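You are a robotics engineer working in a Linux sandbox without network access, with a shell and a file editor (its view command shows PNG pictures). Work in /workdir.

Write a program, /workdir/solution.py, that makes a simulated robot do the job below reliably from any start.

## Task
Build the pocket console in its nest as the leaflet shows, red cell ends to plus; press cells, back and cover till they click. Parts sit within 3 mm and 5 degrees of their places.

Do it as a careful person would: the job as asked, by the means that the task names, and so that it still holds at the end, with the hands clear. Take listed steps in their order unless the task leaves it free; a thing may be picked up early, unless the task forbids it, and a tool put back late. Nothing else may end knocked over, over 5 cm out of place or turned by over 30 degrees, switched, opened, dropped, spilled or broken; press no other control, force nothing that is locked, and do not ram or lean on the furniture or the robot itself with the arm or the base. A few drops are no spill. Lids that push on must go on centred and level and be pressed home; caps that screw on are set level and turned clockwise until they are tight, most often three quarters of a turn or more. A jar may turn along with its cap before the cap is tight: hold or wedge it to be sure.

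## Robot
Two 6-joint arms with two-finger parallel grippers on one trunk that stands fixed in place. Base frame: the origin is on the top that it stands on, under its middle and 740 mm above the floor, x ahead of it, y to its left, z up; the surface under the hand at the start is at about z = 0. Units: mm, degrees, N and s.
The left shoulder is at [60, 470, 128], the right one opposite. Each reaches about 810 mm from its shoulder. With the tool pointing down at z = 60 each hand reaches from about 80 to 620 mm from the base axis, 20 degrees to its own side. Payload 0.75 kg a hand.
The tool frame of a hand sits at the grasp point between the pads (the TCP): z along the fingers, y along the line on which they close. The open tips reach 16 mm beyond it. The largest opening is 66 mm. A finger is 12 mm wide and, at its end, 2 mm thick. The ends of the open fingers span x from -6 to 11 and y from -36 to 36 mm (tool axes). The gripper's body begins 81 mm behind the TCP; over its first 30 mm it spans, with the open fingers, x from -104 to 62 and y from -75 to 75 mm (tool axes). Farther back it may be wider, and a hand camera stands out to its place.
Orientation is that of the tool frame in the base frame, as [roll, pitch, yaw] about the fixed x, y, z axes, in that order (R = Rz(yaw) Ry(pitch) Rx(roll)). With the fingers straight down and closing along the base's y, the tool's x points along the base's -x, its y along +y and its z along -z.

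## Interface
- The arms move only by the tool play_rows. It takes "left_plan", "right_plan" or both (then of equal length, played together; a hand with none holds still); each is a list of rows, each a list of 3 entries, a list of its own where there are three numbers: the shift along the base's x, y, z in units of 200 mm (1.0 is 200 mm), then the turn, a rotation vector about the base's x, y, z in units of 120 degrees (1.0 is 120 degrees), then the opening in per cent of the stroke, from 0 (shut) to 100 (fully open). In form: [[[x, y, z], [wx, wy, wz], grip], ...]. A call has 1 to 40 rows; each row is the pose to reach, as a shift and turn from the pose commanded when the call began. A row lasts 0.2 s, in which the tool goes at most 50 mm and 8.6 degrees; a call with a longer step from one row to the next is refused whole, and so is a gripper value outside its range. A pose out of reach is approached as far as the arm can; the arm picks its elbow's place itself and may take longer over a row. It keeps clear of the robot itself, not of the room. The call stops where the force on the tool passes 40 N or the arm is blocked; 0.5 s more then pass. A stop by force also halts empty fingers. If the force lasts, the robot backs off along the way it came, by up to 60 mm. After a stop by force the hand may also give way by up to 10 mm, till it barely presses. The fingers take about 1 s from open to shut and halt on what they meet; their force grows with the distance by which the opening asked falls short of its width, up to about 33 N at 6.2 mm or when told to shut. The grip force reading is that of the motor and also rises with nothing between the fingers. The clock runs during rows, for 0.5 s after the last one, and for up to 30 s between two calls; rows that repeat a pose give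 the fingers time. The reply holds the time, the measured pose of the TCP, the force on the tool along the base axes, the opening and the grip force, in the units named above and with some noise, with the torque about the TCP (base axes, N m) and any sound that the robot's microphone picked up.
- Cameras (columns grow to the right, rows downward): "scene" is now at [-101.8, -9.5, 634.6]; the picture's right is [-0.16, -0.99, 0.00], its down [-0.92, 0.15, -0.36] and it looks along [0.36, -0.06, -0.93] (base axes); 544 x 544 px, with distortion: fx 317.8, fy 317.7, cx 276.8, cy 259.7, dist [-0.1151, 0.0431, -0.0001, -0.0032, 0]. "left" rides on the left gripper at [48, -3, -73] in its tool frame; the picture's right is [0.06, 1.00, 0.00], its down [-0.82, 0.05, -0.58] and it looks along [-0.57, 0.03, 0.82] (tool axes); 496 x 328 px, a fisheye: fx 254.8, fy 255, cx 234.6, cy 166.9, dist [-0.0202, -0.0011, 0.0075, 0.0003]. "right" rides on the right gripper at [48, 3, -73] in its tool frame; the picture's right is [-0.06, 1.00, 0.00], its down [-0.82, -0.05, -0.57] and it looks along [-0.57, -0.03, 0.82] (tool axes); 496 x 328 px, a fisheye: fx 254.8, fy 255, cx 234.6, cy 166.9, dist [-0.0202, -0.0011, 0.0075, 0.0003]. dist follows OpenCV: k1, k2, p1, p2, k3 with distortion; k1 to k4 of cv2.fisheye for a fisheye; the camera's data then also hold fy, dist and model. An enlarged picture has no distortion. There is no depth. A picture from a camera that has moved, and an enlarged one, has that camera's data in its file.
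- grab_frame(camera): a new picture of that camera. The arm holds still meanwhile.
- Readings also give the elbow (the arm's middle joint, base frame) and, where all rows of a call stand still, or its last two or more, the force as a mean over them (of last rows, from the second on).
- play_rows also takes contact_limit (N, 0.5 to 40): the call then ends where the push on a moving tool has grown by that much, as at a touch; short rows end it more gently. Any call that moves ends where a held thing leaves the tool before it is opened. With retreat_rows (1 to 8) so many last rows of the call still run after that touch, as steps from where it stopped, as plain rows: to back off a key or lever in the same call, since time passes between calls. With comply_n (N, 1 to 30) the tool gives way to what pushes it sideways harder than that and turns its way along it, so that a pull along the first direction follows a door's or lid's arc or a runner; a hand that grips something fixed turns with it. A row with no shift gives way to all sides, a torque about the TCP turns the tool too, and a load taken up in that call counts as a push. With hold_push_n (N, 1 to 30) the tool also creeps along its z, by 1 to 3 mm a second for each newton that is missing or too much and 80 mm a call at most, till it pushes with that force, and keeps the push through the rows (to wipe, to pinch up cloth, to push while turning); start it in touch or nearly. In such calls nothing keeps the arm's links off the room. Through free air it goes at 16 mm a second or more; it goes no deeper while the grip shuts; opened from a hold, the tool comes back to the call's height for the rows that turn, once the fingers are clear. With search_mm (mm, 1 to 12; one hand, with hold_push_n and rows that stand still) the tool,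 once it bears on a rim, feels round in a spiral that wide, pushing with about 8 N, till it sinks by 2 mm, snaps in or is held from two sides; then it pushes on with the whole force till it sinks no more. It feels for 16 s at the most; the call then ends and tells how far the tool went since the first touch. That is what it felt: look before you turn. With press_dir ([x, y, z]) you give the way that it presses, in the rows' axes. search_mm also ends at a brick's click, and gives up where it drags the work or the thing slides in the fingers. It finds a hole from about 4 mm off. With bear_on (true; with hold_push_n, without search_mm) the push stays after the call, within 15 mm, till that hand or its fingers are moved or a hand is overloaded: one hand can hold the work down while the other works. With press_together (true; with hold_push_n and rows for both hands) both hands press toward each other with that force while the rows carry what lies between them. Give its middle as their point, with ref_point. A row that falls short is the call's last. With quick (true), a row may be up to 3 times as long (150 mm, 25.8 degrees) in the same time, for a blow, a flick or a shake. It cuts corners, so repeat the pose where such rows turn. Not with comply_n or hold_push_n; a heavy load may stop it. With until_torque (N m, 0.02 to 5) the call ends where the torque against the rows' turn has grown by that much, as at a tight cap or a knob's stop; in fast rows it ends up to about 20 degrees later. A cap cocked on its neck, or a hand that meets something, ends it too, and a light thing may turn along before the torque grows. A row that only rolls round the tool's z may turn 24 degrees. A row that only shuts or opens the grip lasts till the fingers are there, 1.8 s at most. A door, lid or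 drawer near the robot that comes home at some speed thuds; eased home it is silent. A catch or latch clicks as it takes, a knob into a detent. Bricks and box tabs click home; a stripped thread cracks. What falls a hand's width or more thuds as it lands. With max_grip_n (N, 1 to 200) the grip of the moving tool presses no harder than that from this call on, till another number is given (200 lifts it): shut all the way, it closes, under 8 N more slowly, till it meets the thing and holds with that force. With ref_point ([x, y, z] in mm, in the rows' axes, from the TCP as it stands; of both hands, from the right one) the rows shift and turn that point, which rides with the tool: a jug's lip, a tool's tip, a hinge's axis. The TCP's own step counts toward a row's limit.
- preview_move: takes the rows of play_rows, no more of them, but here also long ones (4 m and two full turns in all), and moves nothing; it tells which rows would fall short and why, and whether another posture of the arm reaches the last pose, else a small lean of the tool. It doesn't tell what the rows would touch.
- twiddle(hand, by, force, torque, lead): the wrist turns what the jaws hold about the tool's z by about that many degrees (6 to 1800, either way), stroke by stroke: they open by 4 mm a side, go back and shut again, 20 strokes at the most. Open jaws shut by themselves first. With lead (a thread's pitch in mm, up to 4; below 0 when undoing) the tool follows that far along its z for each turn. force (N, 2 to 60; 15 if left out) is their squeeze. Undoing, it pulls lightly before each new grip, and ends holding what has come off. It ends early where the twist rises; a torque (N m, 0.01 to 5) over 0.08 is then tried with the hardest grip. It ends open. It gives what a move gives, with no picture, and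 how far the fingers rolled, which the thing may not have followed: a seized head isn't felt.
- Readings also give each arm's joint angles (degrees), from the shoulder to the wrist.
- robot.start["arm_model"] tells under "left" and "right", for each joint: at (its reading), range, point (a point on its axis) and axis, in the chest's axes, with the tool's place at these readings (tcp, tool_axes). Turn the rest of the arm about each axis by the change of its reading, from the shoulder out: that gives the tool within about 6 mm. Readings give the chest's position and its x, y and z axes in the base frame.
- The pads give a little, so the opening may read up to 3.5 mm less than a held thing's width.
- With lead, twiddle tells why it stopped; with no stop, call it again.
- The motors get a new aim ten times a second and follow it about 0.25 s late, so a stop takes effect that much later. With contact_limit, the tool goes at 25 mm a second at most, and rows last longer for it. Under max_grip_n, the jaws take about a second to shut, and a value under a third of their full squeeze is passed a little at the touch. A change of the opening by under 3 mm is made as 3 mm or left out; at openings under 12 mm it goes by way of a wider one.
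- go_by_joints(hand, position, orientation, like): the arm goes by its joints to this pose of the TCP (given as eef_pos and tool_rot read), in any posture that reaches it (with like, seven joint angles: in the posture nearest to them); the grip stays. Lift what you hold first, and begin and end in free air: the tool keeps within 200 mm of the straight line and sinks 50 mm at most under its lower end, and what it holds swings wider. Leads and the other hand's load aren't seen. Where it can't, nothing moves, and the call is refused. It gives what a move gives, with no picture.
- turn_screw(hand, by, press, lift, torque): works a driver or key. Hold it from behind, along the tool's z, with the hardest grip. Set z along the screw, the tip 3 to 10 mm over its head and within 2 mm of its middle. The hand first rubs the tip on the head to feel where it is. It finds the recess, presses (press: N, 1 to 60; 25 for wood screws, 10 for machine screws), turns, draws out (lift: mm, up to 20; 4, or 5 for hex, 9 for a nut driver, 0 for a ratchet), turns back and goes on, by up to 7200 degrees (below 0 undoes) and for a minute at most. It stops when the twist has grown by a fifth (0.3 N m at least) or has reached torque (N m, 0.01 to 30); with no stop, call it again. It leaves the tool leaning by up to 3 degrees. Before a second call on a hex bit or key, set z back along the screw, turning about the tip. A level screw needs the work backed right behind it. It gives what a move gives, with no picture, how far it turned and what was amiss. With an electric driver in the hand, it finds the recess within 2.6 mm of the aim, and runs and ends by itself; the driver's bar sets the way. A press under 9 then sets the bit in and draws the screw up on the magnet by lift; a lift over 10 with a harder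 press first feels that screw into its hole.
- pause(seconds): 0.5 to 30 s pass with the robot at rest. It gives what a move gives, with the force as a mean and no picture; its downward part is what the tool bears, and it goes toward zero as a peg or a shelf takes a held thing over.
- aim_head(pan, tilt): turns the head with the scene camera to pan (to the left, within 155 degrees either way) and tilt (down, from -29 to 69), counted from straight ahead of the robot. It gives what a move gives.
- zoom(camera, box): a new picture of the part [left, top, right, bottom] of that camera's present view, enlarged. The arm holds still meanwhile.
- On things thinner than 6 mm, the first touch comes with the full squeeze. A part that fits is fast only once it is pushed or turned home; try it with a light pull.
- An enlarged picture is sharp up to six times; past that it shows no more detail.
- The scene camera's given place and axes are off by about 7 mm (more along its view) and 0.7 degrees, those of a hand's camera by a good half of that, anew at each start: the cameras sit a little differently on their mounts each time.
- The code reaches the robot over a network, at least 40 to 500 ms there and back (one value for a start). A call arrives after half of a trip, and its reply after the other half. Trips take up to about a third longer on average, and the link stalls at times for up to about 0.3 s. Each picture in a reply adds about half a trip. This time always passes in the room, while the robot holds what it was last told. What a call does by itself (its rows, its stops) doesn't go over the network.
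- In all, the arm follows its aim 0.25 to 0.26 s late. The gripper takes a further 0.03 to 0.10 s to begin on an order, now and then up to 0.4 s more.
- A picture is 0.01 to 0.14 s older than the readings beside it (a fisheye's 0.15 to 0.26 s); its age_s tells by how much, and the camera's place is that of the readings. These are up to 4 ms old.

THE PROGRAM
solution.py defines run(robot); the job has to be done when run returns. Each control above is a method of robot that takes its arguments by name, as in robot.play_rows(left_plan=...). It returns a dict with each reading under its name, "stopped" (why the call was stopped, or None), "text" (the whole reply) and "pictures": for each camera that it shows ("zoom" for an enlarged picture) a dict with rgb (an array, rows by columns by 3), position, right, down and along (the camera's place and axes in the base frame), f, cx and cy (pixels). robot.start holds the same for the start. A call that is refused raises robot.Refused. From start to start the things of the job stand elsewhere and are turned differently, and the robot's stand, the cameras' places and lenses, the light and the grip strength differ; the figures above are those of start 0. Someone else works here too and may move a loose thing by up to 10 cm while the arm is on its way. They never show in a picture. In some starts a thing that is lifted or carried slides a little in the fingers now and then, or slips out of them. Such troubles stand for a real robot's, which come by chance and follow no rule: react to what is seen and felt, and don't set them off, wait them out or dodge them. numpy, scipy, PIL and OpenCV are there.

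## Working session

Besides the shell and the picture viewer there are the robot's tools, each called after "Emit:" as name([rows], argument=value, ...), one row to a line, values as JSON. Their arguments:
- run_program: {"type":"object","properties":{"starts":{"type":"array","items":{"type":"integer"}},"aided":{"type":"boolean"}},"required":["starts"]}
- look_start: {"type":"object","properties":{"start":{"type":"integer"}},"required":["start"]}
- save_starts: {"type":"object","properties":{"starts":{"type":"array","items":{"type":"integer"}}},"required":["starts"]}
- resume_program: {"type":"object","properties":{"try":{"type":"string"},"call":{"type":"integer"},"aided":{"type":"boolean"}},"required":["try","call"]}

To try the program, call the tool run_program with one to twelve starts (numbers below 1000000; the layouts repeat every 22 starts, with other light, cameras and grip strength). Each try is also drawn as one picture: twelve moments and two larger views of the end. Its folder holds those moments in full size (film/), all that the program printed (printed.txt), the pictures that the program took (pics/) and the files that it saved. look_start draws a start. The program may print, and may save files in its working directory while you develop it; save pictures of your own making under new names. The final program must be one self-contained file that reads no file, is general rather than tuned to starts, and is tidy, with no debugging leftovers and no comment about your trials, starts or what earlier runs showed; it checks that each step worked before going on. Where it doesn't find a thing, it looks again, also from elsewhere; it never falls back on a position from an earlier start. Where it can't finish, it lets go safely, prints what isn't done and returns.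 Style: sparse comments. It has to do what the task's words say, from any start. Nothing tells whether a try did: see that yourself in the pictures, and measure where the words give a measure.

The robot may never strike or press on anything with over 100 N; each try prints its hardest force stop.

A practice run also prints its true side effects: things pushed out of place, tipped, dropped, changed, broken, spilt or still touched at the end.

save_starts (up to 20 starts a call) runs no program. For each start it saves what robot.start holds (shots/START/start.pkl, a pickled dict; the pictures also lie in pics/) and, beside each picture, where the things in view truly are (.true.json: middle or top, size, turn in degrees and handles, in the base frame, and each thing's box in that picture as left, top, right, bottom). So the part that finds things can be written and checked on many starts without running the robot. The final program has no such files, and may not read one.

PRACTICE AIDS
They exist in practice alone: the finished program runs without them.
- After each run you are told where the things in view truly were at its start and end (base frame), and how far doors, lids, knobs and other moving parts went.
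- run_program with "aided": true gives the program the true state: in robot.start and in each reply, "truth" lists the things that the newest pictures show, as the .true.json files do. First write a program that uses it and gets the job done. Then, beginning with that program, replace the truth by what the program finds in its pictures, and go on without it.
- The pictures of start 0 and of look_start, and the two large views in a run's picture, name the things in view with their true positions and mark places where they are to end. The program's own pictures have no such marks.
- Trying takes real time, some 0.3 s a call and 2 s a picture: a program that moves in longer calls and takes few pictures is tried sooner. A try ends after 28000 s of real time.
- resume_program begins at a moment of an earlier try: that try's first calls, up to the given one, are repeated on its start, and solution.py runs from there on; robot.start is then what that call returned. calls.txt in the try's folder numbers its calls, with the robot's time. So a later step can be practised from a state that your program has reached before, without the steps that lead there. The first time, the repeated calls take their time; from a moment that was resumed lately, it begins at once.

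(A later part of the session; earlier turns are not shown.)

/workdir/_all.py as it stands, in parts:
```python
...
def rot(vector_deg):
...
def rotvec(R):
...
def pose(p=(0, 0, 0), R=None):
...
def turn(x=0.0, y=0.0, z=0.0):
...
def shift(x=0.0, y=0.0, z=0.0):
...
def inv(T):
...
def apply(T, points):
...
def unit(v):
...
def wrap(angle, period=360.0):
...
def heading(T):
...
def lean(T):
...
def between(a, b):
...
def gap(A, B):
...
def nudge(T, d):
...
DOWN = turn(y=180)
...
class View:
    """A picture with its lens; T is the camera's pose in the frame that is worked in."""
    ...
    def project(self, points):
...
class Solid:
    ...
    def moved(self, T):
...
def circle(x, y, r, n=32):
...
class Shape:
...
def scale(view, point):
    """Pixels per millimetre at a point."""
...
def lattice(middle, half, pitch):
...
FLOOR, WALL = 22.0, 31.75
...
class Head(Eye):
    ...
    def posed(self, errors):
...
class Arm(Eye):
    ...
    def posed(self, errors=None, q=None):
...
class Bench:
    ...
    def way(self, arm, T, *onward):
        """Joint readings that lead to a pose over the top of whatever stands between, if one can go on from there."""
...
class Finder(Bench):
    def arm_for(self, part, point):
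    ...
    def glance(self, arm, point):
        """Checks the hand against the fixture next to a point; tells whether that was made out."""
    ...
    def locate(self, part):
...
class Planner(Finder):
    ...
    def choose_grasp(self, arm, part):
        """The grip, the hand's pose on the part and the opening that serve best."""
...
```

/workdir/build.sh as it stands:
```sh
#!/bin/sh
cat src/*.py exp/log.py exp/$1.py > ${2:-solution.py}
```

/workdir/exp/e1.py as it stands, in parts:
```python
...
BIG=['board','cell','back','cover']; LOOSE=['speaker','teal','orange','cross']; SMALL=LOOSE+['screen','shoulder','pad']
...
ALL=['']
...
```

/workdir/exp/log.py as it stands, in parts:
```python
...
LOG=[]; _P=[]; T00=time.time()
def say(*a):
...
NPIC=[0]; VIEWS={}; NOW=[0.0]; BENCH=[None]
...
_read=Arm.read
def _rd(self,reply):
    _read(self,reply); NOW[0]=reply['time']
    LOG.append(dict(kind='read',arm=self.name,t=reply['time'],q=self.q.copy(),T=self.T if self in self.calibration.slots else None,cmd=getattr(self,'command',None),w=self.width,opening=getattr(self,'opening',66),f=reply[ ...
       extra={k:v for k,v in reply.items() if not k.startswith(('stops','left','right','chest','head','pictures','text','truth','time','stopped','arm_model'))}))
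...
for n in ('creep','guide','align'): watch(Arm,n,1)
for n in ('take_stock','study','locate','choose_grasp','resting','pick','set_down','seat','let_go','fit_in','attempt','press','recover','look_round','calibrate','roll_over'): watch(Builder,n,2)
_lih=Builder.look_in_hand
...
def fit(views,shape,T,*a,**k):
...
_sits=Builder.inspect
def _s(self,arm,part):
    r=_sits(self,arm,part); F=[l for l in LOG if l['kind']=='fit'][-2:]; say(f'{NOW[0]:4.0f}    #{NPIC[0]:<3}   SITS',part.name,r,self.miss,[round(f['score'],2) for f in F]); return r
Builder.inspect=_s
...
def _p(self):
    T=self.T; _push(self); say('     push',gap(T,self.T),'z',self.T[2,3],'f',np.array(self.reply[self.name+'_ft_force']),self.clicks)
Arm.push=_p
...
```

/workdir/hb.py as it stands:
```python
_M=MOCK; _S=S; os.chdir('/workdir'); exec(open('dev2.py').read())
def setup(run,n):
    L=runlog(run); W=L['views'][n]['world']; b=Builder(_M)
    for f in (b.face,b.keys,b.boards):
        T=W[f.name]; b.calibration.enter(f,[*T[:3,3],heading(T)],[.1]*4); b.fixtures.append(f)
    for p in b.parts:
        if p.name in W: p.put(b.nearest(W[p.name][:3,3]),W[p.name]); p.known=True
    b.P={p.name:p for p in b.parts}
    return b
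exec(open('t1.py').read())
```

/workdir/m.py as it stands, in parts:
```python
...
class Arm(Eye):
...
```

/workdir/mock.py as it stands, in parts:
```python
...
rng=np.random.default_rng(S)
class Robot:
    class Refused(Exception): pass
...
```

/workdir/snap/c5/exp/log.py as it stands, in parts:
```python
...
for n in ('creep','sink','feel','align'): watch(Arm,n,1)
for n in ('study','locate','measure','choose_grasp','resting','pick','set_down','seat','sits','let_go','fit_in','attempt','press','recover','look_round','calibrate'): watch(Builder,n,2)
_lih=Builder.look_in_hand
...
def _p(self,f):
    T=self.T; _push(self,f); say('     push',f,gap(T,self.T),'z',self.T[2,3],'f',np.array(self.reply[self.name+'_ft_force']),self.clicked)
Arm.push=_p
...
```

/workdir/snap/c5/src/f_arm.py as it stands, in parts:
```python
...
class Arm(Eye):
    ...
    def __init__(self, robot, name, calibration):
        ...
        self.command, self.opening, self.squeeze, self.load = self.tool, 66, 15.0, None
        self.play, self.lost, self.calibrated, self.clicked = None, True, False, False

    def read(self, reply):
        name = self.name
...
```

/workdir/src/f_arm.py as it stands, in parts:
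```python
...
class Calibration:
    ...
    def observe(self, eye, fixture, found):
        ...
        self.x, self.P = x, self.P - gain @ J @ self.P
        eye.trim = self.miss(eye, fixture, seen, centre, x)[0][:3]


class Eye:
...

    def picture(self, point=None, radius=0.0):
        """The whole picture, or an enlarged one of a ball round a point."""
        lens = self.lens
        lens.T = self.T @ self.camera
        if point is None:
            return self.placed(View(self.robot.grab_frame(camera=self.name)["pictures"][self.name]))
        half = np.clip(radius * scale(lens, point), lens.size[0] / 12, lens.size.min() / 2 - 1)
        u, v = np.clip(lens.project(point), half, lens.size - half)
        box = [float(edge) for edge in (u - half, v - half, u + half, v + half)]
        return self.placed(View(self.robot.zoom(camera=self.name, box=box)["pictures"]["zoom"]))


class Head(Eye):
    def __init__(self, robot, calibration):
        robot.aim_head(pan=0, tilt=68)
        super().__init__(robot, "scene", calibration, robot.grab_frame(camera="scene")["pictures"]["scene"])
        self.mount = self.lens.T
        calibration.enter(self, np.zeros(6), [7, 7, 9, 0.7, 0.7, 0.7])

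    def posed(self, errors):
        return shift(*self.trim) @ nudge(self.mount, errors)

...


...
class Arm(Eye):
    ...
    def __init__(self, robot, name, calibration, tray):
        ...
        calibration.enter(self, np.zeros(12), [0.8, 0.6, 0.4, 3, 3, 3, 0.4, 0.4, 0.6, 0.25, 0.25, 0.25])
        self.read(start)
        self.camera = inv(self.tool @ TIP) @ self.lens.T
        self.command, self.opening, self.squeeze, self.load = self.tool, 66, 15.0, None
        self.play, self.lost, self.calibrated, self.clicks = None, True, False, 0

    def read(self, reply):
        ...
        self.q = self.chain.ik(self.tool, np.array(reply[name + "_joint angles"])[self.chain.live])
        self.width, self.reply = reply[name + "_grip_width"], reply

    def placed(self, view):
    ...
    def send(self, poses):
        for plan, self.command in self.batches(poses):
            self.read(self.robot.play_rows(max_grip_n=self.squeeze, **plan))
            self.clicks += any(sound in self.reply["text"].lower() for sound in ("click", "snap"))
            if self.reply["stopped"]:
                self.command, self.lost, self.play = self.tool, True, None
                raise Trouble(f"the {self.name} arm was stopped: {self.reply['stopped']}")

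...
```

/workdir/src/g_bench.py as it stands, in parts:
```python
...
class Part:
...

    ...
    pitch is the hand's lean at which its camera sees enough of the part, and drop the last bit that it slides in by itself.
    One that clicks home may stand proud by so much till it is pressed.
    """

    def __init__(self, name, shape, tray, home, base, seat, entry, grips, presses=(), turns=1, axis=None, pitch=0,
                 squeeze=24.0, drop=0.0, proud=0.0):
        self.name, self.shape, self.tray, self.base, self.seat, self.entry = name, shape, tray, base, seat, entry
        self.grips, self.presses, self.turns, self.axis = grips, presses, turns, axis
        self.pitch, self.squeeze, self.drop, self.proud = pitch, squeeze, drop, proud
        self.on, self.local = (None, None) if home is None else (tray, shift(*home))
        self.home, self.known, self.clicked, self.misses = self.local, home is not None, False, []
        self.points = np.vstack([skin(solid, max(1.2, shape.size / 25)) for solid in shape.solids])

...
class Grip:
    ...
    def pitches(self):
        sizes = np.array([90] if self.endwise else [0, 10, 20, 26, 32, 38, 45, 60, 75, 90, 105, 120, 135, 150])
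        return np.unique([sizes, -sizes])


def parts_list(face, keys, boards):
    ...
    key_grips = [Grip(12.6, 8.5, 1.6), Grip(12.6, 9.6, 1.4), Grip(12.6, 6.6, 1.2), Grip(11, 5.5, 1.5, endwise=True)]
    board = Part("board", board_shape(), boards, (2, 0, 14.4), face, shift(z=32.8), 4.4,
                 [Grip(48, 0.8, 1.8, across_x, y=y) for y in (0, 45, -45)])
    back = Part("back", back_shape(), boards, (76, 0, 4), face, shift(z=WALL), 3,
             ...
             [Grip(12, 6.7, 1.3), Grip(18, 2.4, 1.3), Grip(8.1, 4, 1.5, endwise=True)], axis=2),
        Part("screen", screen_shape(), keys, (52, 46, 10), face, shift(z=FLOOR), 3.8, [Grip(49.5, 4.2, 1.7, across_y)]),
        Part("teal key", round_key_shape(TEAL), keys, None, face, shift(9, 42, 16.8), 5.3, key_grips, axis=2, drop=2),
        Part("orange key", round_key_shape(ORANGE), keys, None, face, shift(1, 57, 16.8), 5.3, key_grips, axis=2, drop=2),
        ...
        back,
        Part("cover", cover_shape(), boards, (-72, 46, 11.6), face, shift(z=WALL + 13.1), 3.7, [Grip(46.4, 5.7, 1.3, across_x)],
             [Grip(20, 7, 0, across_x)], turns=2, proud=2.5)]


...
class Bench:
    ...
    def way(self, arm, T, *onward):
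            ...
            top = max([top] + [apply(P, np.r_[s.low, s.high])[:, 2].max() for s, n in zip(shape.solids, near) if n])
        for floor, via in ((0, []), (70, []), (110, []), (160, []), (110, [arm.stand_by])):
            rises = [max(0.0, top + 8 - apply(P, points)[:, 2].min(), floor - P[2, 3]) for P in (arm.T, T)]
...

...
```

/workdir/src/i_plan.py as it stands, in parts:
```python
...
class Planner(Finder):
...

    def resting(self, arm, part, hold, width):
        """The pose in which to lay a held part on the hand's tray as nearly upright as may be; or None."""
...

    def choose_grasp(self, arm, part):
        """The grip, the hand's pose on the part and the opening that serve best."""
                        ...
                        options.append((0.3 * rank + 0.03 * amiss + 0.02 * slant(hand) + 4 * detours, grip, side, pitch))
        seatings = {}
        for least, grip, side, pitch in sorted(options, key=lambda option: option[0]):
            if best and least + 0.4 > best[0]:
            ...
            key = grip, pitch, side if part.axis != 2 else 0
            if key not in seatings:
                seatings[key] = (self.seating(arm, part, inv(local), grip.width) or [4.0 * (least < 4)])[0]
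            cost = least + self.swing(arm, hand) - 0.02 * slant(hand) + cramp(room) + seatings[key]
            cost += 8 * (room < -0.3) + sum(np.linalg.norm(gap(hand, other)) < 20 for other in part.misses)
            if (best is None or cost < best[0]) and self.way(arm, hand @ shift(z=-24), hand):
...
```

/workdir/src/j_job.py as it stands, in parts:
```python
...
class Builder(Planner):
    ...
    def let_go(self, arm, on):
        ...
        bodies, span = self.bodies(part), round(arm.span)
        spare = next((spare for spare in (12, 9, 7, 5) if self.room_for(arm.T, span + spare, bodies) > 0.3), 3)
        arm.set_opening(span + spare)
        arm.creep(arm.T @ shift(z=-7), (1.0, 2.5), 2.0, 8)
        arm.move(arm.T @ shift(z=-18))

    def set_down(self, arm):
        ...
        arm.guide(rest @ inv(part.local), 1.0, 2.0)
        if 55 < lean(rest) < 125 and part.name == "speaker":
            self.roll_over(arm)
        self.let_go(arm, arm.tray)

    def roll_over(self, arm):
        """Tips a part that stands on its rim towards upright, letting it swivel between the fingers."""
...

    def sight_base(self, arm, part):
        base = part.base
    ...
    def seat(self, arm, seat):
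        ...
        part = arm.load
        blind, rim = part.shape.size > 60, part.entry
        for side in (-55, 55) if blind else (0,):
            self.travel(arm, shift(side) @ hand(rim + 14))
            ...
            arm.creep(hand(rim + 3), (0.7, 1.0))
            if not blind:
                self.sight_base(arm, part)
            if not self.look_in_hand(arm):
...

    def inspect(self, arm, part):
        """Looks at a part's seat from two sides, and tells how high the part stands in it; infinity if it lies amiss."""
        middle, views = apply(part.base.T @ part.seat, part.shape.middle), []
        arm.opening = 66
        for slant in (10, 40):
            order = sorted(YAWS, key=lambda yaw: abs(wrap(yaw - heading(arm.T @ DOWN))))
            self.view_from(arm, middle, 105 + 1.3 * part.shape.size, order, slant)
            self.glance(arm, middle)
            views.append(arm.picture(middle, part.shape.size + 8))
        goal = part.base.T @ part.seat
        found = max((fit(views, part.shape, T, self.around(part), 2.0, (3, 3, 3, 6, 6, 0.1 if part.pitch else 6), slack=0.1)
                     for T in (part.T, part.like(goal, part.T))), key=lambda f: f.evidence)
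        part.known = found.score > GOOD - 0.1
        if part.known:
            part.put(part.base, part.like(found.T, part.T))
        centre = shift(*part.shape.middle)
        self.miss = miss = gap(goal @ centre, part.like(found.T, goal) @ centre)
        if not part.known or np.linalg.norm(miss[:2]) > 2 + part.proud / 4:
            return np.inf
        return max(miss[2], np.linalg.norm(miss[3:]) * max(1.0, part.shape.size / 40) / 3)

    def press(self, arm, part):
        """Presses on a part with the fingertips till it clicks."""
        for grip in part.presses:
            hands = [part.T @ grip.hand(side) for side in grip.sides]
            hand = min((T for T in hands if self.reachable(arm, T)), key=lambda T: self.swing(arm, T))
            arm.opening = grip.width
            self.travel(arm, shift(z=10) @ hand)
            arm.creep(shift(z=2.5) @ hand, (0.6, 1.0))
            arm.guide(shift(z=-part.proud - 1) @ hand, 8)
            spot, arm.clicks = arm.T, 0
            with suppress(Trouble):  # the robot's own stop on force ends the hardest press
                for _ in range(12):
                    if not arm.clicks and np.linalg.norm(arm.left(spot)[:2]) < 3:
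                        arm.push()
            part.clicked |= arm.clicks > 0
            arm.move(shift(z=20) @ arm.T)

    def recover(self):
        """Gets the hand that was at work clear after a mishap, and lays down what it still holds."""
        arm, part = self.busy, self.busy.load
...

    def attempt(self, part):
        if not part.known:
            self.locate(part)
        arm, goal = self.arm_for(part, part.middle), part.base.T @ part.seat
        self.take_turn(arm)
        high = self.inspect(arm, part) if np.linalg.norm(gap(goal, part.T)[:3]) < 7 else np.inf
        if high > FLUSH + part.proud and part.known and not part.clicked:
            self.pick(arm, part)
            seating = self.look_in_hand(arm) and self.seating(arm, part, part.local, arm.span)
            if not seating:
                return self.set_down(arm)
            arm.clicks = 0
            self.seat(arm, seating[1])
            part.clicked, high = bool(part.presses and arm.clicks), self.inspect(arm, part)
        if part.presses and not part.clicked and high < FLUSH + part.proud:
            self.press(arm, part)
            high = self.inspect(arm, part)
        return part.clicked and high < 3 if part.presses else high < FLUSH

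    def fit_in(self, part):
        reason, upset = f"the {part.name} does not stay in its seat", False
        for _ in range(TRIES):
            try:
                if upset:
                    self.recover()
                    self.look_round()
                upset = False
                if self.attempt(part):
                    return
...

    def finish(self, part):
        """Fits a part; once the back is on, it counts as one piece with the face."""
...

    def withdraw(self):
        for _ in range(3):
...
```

View /workdir/v/a.png

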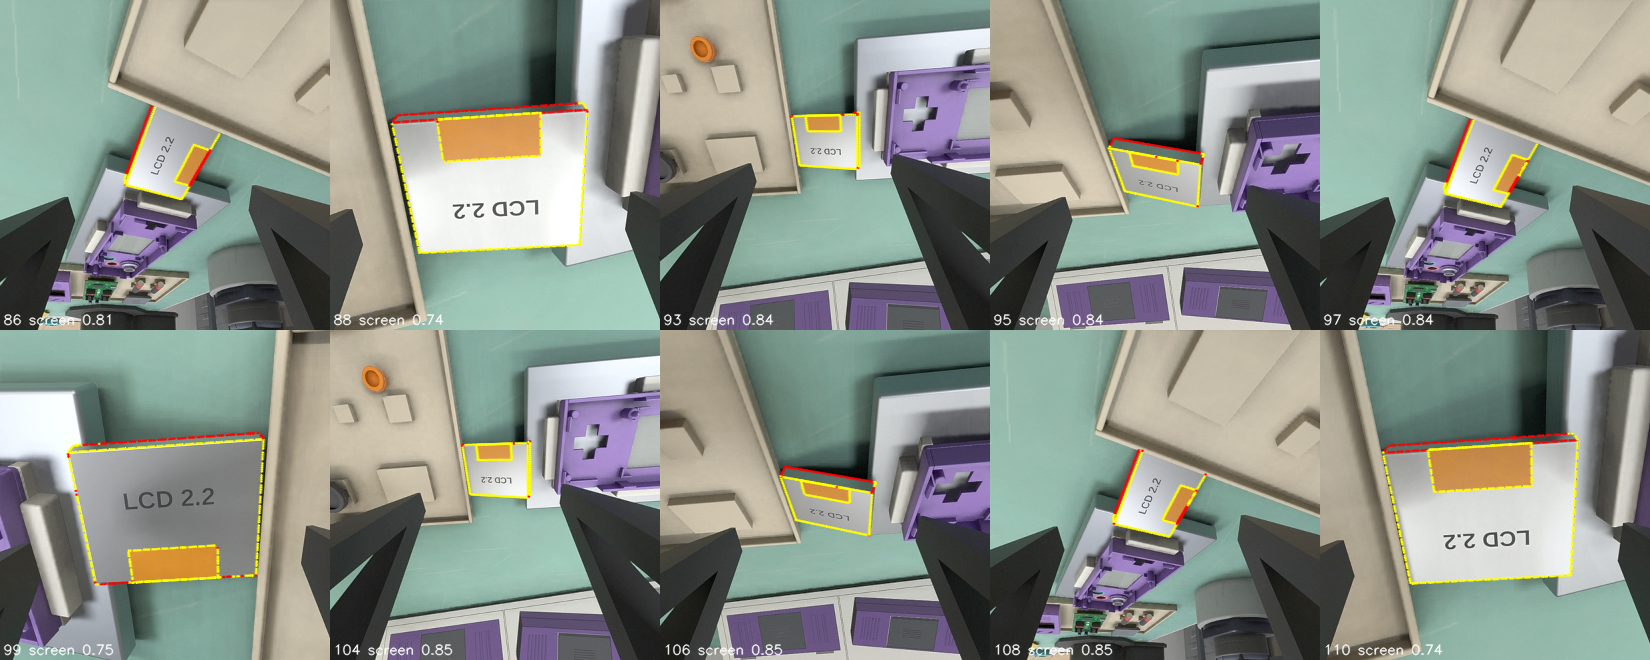

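```bash
cd /workdir && mkdir -p snap/c8 && cp src/*.py snap/c8/ && cat > ed.py <<'E'
def rep(f,a,b,n=1):
    p='/workdir/src/'+f; s=open(p).read()
    assert s.count(a)>=1, (f,a[:60])
    assert n==0 or s.count(a)==n, (f,s.count(a),a[:60])
    open(p,'w').write(s.replace(a,b))
def span(f,a,z,b):
    """replaces from the start of a up to (not including) z"""
    p='/workdir/src/'+f; s=open(p).read(); i=s.index(a); j=s.index(z,i) if z else len(s)
    open(p,'w').write(s[:i]+b+s[j:])
E
cat > t.py <<'E'
from ed import *
span('f_arm.py','''    def picture(self, point=None''','''

class Head''','''    def picture(self, point=None, radius=0.0):
        """The whole picture, or an enlarged one of a ball round a point; taken again while the arm still settles."""
        lens = self.lens
        for _ in range(3):
            before = self.T
            if point is None:
                reply = self.robot.grab_frame(camera=self.name)
            else:
                lens.T = before @ self.camera
                half = np.clip(radius * scale(lens, point), lens.size[0] / 12, lens.size.min() / 2 - 1)
                u, v = np.clip(lens.project(point), half, lens.size - half)
                reply = self.robot.zoom(camera=self.name, box=[float(e) for e in (u - half, v - half, u + half, v + half)])
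            self.read(reply)
            if np.linalg.norm(gap(before, self.T)[:3]) < 0.35:
                break
        return self.placed(View(reply["pictures"][self.name if point is None else "zoom"]))

    def read(self, reply):
        """Takes in the readings that come with a reply."""
''')
rep('f_arm.py','''        eye.trim = self.miss(eye, fixture, seen, centre, x)[0][:3]''',
'''        eye.trim = np.linalg.solve(np.eye(3) + found.doubt[:3, :3] / 0.8 ** 2, self.miss(eye, fixture, seen, centre, x)[0][:3])''')
rep('f_arm.py','''        self.read(start)
        self.camera''','''        self.play, self.lost, self.calibrated, self.clicked = None, True, False, False
        self.read(start)
        self.camera''')
rep('f_arm.py','''        self.play, self.lost, self.calibrated, self.clicks = None, True, False, 0
''','')
rep('f_arm.py','''        self.width, self.reply = reply[name + "_grip_width"], reply
''','''        self.width = reply[name + "_grip_width"]
        self.clicked |= any(sound in str(reply.get("heard")) for sound in ("click", "snap"))
''')
rep('f_arm.py','''            self.read(self.robot.play_rows(max_grip_n=self.squeeze, **plan))
            self.clicks += any(sound in self.reply["text"].lower() for sound in ("click", "snap"))
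            if self.reply["stopped"]:''','''            reply = self.robot.play_rows(max_grip_n=self.squeeze, **plan)
            self.read(reply)
            if reply["stopped"]:''')
rep('f_arm.py',"{self.reply['stopped']}","{reply['stopped']}")

rep('g_bench.py','''        for floor, via in ((0, []), (70, []), (110, []), (160, []), (110, [arm.stand_by])):''',
'''        aisle = [arm.above(pose([215, P[1, 3], 0], P[:3, :3]), 160) for P in (arm.T, T)]
        for floor, via in ((0, []), (70, []), (110, []), (160, []), (110, aisle[:1]), (110, aisle), (110, [arm.stand_by])):''')
rep('g_bench.py','''    One that clicks home may stand proud by so much till it is pressed.
''','''    One that clicks home may stand proud by so much till it is pressed. spare is how far the jaws may open to let it go.
''')
rep('g_bench.py','''squeeze=24.0, drop=0.0, proud=0.0):''','''squeeze=24.0, drop=0.0, proud=0.0, spare=12):''')
rep('g_bench.py','''        self.pitch, self.squeeze, self.drop, self.proud = pitch, squeeze, drop, proud
''','''        self.pitch, self.squeeze, self.drop, self.proud, self.spare = pitch, squeeze, drop, proud, spare
''')
rep('g_bench.py','''self.home, self.known, self.clicked, self.misses''','''self.home, self.known, self.pressed, self.misses''')
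rep('g_bench.py','''face, shift(z=32.8), 4.4,
                 [Grip(48, 0.8, 1.8, across_x, y=y) for y in (0, 45, -45)])''','''face, shift(z=33.3), 3.9,
                 [Grip(48, 0.8, 1.7, across_x, y=y) for y in (0, 45, -45)], spare=2)''')
rep('g_bench.py','''face, shift(z=FLOOR), 3.8, [Grip(49.5, 4.2, 1.7, across_y)]),''','''face, shift(z=FLOOR), 3.8,
             [Grip(49.5, 4.2, 1.7, across_y), Grip(39.5, 4.2, 1.7, across_x), Grip(7.1, 3.6, 0, endwise=True)]),''')
rep('g_bench.py',''', Grip(7.1, 3.6, 0, endwise=True)''','')
rep('g_bench.py','''face, shift(z=WALL + 13.1), 3.7, [Grip(46.4, 5.7, 1.3, across_x)],
             [Grip(20, 7, 0, across_x)], turns=2, proud=2.5)]''','''back, shift(z=13.7), 3.1,
             [Grip(46.4, 5.7, 1.3, across_x), Grip(56.2, 5.7, 1.3, across_y)], [Grip(20, 7, 0, across_x)], turns=2, proud=2)]''')

span('i_plan.py','''    def resting(self''','''    def choose_grasp''','''    def free_spots(self, part, tray):
        """Places on a tray's floor for a part, the roomiest first, with the room that it has in each."""
        raised = [(shape, T) for shape, T in self.bodies(part)[2:] if shape is not tray.shape]
        raised.append((Shape([solid for solid in tray.shape.solids if solid.middle[2] > 4]), tray.T))
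        ball = np.vstack([np.c_[circle(0, 0, part.shape.size + 1, 12), np.full(12, 3.0)], [0, 0, 3]])
        return lambda spot: self.clearance(ball + spot, raised, 8.0)

    def ledges(self, tray, room):
        """Points on the upper edges of a tray's walls and stands that have free floor before them, with the way to it."""
        found = []
        for solid in tray.shape.solids:
            if 9 < solid.high[0, 2] < 11:
                for a, b in zip(solid.high, np.roll(solid.high, -1, 0)):
                    out, count = unit(np.cross(b - a, [0, 0, 1])), int(np.linalg.norm(b - a) / 15)
                    out *= np.sign(out @ (a - solid.middle))
                    for point in np.linspace(a, b, 2 * count + 1)[1::2]:
                        floor = np.r_[(point + 14 * out)[:2], 4]
                        if np.all(np.abs(floor[:2]) < tray.shape.solids[0].high[:, :2].max(0)) and room(apply(tray.T, floor)) > 2:
                            found.append((apply(tray.T, point), tray.T[:3, :3] @ out))
        return found

    def propped(self, R, point, out):
        """The speaker's pose, on its side, with the magnet's end on a ledge; let go of, it topples onto its face."""
        R = turn(z=np.degrees(np.arctan2(-out[1], -out[0]) - np.arctan2(R[1, 2], R[0, 2]))) @ R
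        axis = R[:3, 2]
        end = 8 * axis + 6 * unit(axis * axis[2] - [0, 0, 1])
        return shift(*point - 1.7 * out - end + [0, 0, 1.7 * max(0.0, axis[2])]) @ R

    def resting(self, arm, part, hold, width):
        """The pose in which to let go of a held part on the hand's tray so that it ends most nearly upright; or None."""
        bodies, tray = self.bodies(part), arm.tray
        if part.home is not None and part.tray is tray:
            home = part.like(tray.T @ part.home, part.T)
            if slant(home @ inv(hold)) < 50 and self.reachable(arm, home @ inv(hold)):
                return home
        room = self.free_spots(part, tray)
        spots = sorted(apply(tray.T, lattice([0, 0, 4.0], (72, 72), 6.0).reshape(-1, 3)),
                       key=lambda spot: 0.02 * np.linalg.norm(spot - tray.T[:3, 3] - [20, 40, 0]) - room(spot))[:3]
        lacking = rotvec(pose(R=between(hold[:3, 2], [0, 0, -1.0])))
        for allowed in (50, 44, 38, 30, 20, 10, 0):
            R = DOWN @ pose(R=rot(lacking * min(1.0, allowed / max(np.linalg.norm(lacking), 1e-6)))) @ pose(R=hold[:3, :3])
            if part.name == "speaker" and 62 < lean(R) < 125:
                poses = [self.propped(R, *ledge) for ledge in self.ledges(tray, room)]
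            else:
                low = [*apply(R, part.shape.middle)[:2], apply(R, part.points)[:, 2].min()]
                poses = [shift(*spot) @ turn(z=yaw) @ shift(*np.negative(low)) @ R for spot in spots for yaw in YAWS]
            options = []
            for T in poses:
                hand = T @ inv(hold)
                if self.reachable(arm, hand):
                    gaps = self.room_for(hand, round(width) + 4, bodies)
                    if gaps > 0.3:
                        options.append((self.swing(arm, hand) + cramp(gaps), T))
            if options:
                return min(options, key=lambda option: option[0])[1]
        return None

    def prospect(self, arm, part, hold, width):
        """What a hold will cost once the part is lifted, and whether the part has to be laid down again."""
        seating = self.seating(arm, part, hold, width)
        if seating or lean(part.T) < 60:
            return (seating[0], False) if seating else (0.0, True)
        rest = self.resting(arm, part, hold, width)
        return 0.06 * (180 if rest is None else lean(rest)), True

''')
rep('i_plan.py','''    def free_spots(self, part, tray):
        """Places on a tray's floor for a part, the roomiest first, with the room that it has in each."""''','''    def floor_room(self, part, tray):
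        """A function that tells how much room a part would have at a spot on a tray's floor."""''')
rep('i_plan.py','self.free_spots(','self.floor_room(')
rep('i_plan.py','''        seatings = {}
''','''        prospects = {}
''')
rep('i_plan.py','''            if key not in seatings:
                seatings[key] = (self.seating(arm, part, inv(local), grip.width) or [4.0 * (least < 4)])[0]
            cost = least + self.swing(arm, hand) - 0.02 * slant(hand) + cramp(room) + seatings[key]
''','''            if key not in prospects:
                prospects[key] = self.prospect(arm, part, inv(local), grip.width)
            later, detour = prospects[key]
            cost = least + self.swing(arm, hand) - 0.02 * slant(hand) + cramp(room) + later + 4 * (detour and least < 4)
''')
rep('g_bench.py','105, 120, 135, 150])','105, 120, 135, 142, 150])')

span('j_job.py','''        spare = next((spare''','''        arm.creep(arm.T @ shift(z=-7)''','''        spare = next((spare for spare in (12, 9, 7, 5) if self.room_for(arm.T, span + spare, bodies) > 0.3), 3)
        arm.set_opening(span + min(spare, part.spare))
        if span + 2.5 < arm.width < arm.opening - 1.5:  # wedged between two walls
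            arm.set_opening(arm.width - 2)
''')
span('j_job.py','''        if 55 < lean(rest)''','''    def sight_base''','''        self.let_go(arm, arm.tray)

''')
rep('j_job.py','''        blind, rim = part.shape.size > 60, part.entry
        for side in (-55, 55) if blind else (0,):''','''        large, rim = part.shape.size > 60, part.entry
        for side in (-55, 55) if large else (0,):''')
rep('j_job.py','''            if not blind:
''','''            if part.name != "board":  # it hides the whole face
''')
span('j_job.py','''    def inspect(self''','''    def recover''','''    def inspect(self, arm, part):
        """Looks at a part's seat from two sides, and tells how far the part is off to the side and how high it stands."""
        middle, views = apply(part.base.T @ part.seat, part.shape.middle), []
        arm.opening = 66
        for slant in (10, 40):
            order = sorted(YAWS, key=lambda yaw: abs(wrap(yaw - heading(arm.T @ DOWN))))
            self.view_from(arm, middle, 105 + 1.3 * part.shape.size, order, slant)
            self.glance(arm, middle)
            views.append(arm.picture(middle, part.shape.size + 8))
        goal, centre = part.base.T @ part.seat, shift(*part.shape.middle)
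        found = max((fit(views, part.shape, T, self.around(part), 2.0, (3, 3, 3, 6, 6, 0.1 if part.pitch else 6), slack=0.1)
                     for T in (part.T, part.like(goal, part.T), shift(z=1.5) @ part.like(goal, part.T))),
                    key=lambda f: f.evidence)
        part.known = found.score > GOOD - 0.1
        if not part.known:
            return np.inf, np.inf
        part.put(part.base, part.like(found.T, part.T))
        miss = gap(goal @ centre, part.like(found.T, goal) @ centre)
        return np.linalg.norm(miss[:2]), max(miss[2], np.linalg.norm(miss[3:]) * max(1.0, part.shape.size / 40) / 3)

    def press(self, arm, part):
        """Presses firmly on a part with the fingertips, and harder till it clicks."""
        part.pressed = True
        for grip in part.presses:
            hands = [part.T @ grip.hand(side) for side in grip.sides]
            hand = min(hands, key=lambda T: self.swing(arm, T) if self.reachable(arm, T, -2) else np.inf)
            arm.opening = grip.width
            self.travel(arm, shift(z=10) @ hand)
            arm.creep(shift(z=2.5) @ hand, (0.6, 1.0))
            arm.guide(shift(z=-part.proud - 1) @ hand, 8)
            spot = arm.T
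            with suppress(Trouble):  # the robot's own stop on force ends the hardest press
                for count in range(12):
                    if (count < 3 or not arm.clicked) and np.linalg.norm(arm.left(spot)[:2]) < 3:
                        arm.push()
            arm.move(shift(z=20) @ arm.T)
            if arm.clicked:
                return

''')
span('j_job.py','''    def attempt(self''','''    def fit_in''','''    def attempt(self, part):
        """Takes a part a step nearer to being fitted; tells whether it is."""
        def placed():
            return aside < (1.5 if part.presses else 2.0) and high < FLUSH + part.proud

        if not part.known:
            self.locate(part)
        arm = self.arm_for(part, part.middle)
        self.take_turn(arm)
        near = np.linalg.norm(gap(part.base.T @ part.seat, part.T)[:3]) < 7
        aside, high = self.inspect(arm, part) if near else (np.inf, np.inf)
        arm.clicked &= near and bool(part.presses)
        if part.known and not arm.clicked and (part.pressed or not placed()):
            self.pick(arm, part)
            seating = self.look_in_hand(arm) and self.seating(arm, part, part.local, arm.span)
            if not seating:
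                return self.set_down(arm)
            part.pressed = arm.clicked = False
            self.seat(arm, seating[1])
            aside, high = self.inspect(arm, part)
        if not part.presses:
            return placed()
        if part.known and (high > FLUSH - 0.3 if arm.clicked else placed()):
            self.press(arm, part)
            aside, high = self.inspect(arm, part)
        return arm.clicked and max(aside, high) < 3.3

''')
span('j_job.py','''    def finish(self''','''    def withdraw''','''    def absorb(self, *parts):
        """From now on these parts count as one piece with the face."""
        poses = {part: inv(self.face.T) @ part.T for part in parts}
        self.face.shape = Shape(self.face.shape.solids
                                + [solid.moved(T) for part, T in poses.items() for solid in part.shape.solids])
        for part in self.parts:
            if part in poses:
                part.on = None
            elif part.base in poses:
                part.base, part.seat = self.face, poses[part.base] @ part.seat

    def finish(self, part):
        self.left.clicked = self.right.clicked = False
        self.fit_in(part)
        if part.name == "near cell":
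            self.absorb(part.base, *[cell for cell in self.parts if cell.base is part.base])
        if part.name == "back":
            part.local = nudge(part.seat, gap(part.seat, part.like(part.local, part.seat)) * [1, 1, 0, 0, 0, 1])
            self.absorb(part)

''')
E
python t.py && python - <<'E'
s=open('/workdir/exp/log.py').read()
s=s.replace(",'calibrate','roll_over')",",'calibrate')")
s=s.replace("""    _read(self,reply); NOW[0]=reply['time']
""","""    if self.name+'_eef_pos' not in reply:
        if not hasattr(self,'told'): self.told=1; say('NO READINGS',list(reply))
        return
    pic=bool(reply.get('pictures')) and hasattr(self,'command'); q0=self.T if pic else None
    _read(self,reply); NOW[0]=reply['time']; self.reply=reply
    if pic:
        d=gap(q0,self.T)[:3]
        if np.linalg.norm(d)>0.35: say('     DRIFT',d)
        if reply.get('heard'): say('     TEXT pic heard',reply['heard'])
        return
""")
s=s.replace("self.clicks)","self.clicked)")
s=s.replace("""    r=_sits(self,arm,part); F=[l for l in LOG if l['kind']=='fit'][-2:]; say(f'{NOW[0]:4.0f}    #{NPIC[0]:<3}   SITS',part.name,r,self.miss,[round(f['score'],2) for f in F]); return r""",
"""    r=_sits(self,arm,part); F=[l for l in LOG if l['kind']=='fit'][-3:]; goal=part.base.T@part.seat; c=shift(*part.shape.middle); miss=gap(goal@c,part.like(part.T,goal)@c)
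    say(f'{NOW[0]:4.0f}    #{NPIC[0]:<3}   SITS',part.name,np.round(r,1),miss.round(1),round(max(f['score'] for f in F),2),'C' if arm.clicked else ''); return r""")
open('/workdir/exp/log.py','w').write(s)
s=open('/workdir/mock.py').read()
print(s[s.index('class Robot'):][:200]); import re
print([l[:160] for l in s.split('\n') if 'def ' in l])
E
```

```text
class Robot:
    class Refused(Exception): pass
    def __init__(s):
        s.start=st=pickle.load(open(f'/workdir/shots/{S}/start.pkl','rb')); s.t=0.0; s.n=0
        th={}
        for f in sorted(gl
['    def __init__(s):', '    def others(s,p): return s.static+[(o.shape,T) for o,T in s.pose.items() if o is not p]', '    def fall(s,p,right=True):', '    def hand(s,a): return a.ch.fk(a.q+a.off)@TIP', '    def reply(s,**k):', '    def preview_move(s,**k):', '    def pause(s,seconds): s.t+=seconds; return s.reply()', '    def go_by_joints(s,hand,position,orientation,like):', '    def aim_head(s,pan,tilt): return s.reply()', '    def play_rows(s,**k):', '            def clear(q):', '    def render(s,camera,box=None):', "    def grab_frame(s,camera): return {'pictures':{camera:s.render(camera)}}", "    def zoom(s,camera,box): json.dumps(box); return {'pictures':{'zoom':s.render(camera,box)}}"]
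```

```bash
cd /workdir && sed -i "s/def grab_frame(s,camera): return {'pictures':{camera:s.render(camera)}}/def grab_frame(s,camera): return s.reply(pictures={camera:s.render(camera)})/; s/json.dumps(box); return {'pictures':{'zoom':s.render(camera,box)}}/json.dumps(box); return s.reply(pictures={'zoom':s.render(camera,box)})/" mock.py && grep -n "def reply" -A7 mock.py | cut -c1-220; cat > t1.py <<'E'
b=setup('021_start15',26); a=b.right; p=b.P['speaker']
import time
for T in (p.T, shift(156,-263,12)@turn(x=180), shift(100,-400,8)@turn(x=180)):
    p.put(b.keys,T); t=time.time()
    g,local,op=b.choose_grasp(a,p); print(p.T[:3,3],round(lean(p.T)),g.width,round(lean(local)),local[:3,2],'slant',round(slant(p.T@local)),op,time.time()-t)
    r=b.resting(a,p,inv(local),g.width); h=r@local; print('  rest',(inv(b.keys.T)@r)[:3,3],round(lean(r)),'hand slant',round(slant(h)),b.clearance(apply(r,p.points),b.bodies(p)))
E
OMP_NUM_THREADS=1 python mock.py 15 x hb.py; cat > t1.py <<'E'
b=setup('021_start15',26); a=b.left
print(a.T[:3,3]); p=b.way(a,a.stand_by); print(p and [a.posed(q=q)[:3,3].round() for q in p][::3], p and min(map(a.leeway,p)))
E
OMP_NUM_THREADS=1 python mock.py 10 x hb.py;  OMP_NUM_THREADS=1 python mock.py 14 x hb.py
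```

```text
53:    def reply(s,**k):
54-        r=dict(time=s.t,stopped=None,text='',**k)
55-        for n,a in s.A.items():
56-            T=a.ch.fk(a.q); r.update({n+'_eef_pos':list(T[:3,3].round(1)),n+'_tool_rot':list(Rotation.from_matrix(T[:3,:3]).as_euler('xyz',degrees=True).round(1)),n+'_joint angles':list(np.insert(a.q,2,0).round(1)),n+
57-        return r
58-    def preview_move(s,**k):
59-        n=[x for x in k if x.endswith('_plan')][0]; a=s.A[n[:-5]]; assert len(k[n])<=40; json.dumps(k)
60-        for d,w,_ in k[n]:
[  27.39 -190.18    8.19] 180 18 38 [-0.53 -0.31  0.79] slant 38 26 5.7516090869903564
  rest [-15.94  56.    16.28] 92 hand slant 50 -0.016103293984061295
[ 156. -263.   12.] 180 18 38 [0.62 0.   0.79] slant 38 26 6.039674520492554
  rest [-15.94  56.    16.28] 92 hand slant 50 0.009642932496403134
[392.57 469.43 189.33]
[array([363., 469., 184.]), array([274., 469., 170.]), array([215., 469., 160.]), array([211., 410., 164.]), array([206., 350., 169.])] 96.88292615680703
[391.54 471.16 189.14]
[array([362., 471., 184.]), array([274., 471., 170.]), array([215., 471., 160.]), array([211., 411., 164.]), array([206., 350., 169.])] 97.08077157213714Traceback (most recent call last):
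  File "/workdir/mock.py", line 115, in <module>
    if len(sys.argv)>3: MOCK=r; exec(open('/workdir/'+sys.argv[3]).read()); sys.exit()
                                ~~~~^^^^^^^^^^^^^^^^^^^^^^^^^^^^^^^^^^^^^^
  File "<string>", line 10, in <module>
  File "<string>", line 5, in <module>
  File "/workdir/_all.py", line 1794, in choose_grasp
    raise Trouble(f"there is no way to take hold of the {part.name}")
Trouble: there is no way to take hold of the speaker
```

```bash
cd /workdir && python - <<'E'
s=open('exp/e1.py').read()
s=s[:s.index('MODES=')]+"""from collections import defaultdict
MODES=defaultdict(lambda:ALL)
if 'MOCK' in globals():
    MODES=defaultdict(lambda:BIG); _pp=Arm.push
    def _mp(self): _pp(self); self.clicked=True
    Arm.push=_mp
"""
open('exp/e1.py','w').write(s)
E
./build.sh e1 m.py && OMP_NUM_THREADS=1 timeout 560 python mock.py 7 m.py 2>&1 | tail -5; ls -d mockrun/7 && grep -v "obs\|align\|creep\|guide\|in hand" mockrun/7/say.txt | tail -42 | cut -c1-130
```

```text
  mock: t=975 overlap -1.5 at [ 51. 194.  13.] near cell []
  mock: t=975 overlap -1.3 at [ 51. 194.  14.] near cell []
gave up near cell the near cell does not stay in its seat
sim 1618 real 485
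board [ 0.2  0.3 -1.3  0.  -0.   0. ]; far cell [ -0.8   2.1 -12.2  -0.   -0.    0. ]; near cell [ 3.9 -0.8  5.2 -0.  -0.   0.4]; back [ 0.  0.  0.  0.  0. -0.]; cover [ 0.  0.  0.  0.  0. -0.]; mockrun/7
 959+412#375fit_in near cell [246] -> !! the near cell does not stay in its seat
GAVE UP near cell the near cell does not stay in its seat
1371+3  #375recover [2] -> None
1378+0  #375   choose_grasp left back [0] -> (grip57.8/10 <0.0 0.0 8.0 l180> 66)
1378+5  #377  pick left back [1] -> !! the back is not where it was
1378+5  #377 attempt back [1] -> !! the back is not where it was
1382+3  #377 recover [2] -> None
1385+4  #380 look_round [1] -> None
1389+12 #386   study back [222.01 190.59  12.48] [3] -> True
1389+12 #386  locate back [3] -> None
1401+0  #386   choose_grasp left back [0] -> (grip57.8/10 <0.0 -53.0 8.0 l180> 66)
1401+18 #389  pick left back [13] -> None
1419+0  #390   resting left back [0] -> <221.9 190.5 4.2 l0>
1431+6  #391   let_go left board tray [5] -> None
1419+18 #391  set_down left [14] -> None
1389+48 #391 attempt back [30] -> None
1437+14 #397   study back [221.54 189.92  12.67] [3] -> True
1437+14 #397  locate back [3] -> None
1451+0  #397   choose_grasp left back [0] -> (grip57.8/10 <0.0 0.0 8.0 l180> 66)
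1451+21 #400  pick left back [16] -> None
1499+6  #406   let_go left face [5] -> None
1472+33 #406  seat left <0.0 0.0 31.8 l0> [21] -> None
1510    #410   SITS back [0.4 0.1] [ 0.3 -0.2 -0.1  0.1 -0.  -0. ] 1.0 
     push [ 0.3   1.53 -0.04  0.81 -0.39 -0.26] z 48.67 f [0 0 0] False
     push [-1.79  1.87 -0.04  0.79  0.6   0.12] z 48.62 f [0 0 0] True
1510+18 #410  press left back [14] -> None
1533    #414   SITS back [0.3 0. ] [ 0.2 -0.1 -0.   0.   0.  -0.1] 1.0 C
1437+96 #414 attempt back [58] -> True
     WALL 473 cpu 472
1378+156#414fit_in back [92] -> None
1533+0  #414   choose_grasp left cover [0] -> (grip46.4/5.7 <0.0 0.0 4.4 l180> 54)
1533+20 #417  pick left cover [15] -> None
1580+6  #422   let_go left face [5] -> None
1554+32 #422  seat left <0.2 -0.1 45.5 l0> [23] -> None
1591    #426   SITS cover [0.1 0. ] [ 0.  -0.1 -0.   0.   0.  -0. ] 1.0 
     push [-0.2   1.12 -0.01  0.4   0.1   0.04] z 52.7 f [0 0 0] False
     push [-1.05  1.61  0.07  0.68  0.32  0.29] z 52.76 f [0 0 0] True
1591+19 #426  press left cover [15] -> None
1614    #430   SITS cover [0.  0.1] [ 0.  -0.   0.1  0.1 -0.1  0. ] 1.0 C
1533+81 #430 attempt cover [57] -> True
     WALL 484 cpu 483
1533+81 #430fit_in cover [57] -> None
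```

```bash
cd /workdir && ./build.sh e1
```

```text
(no output)
```

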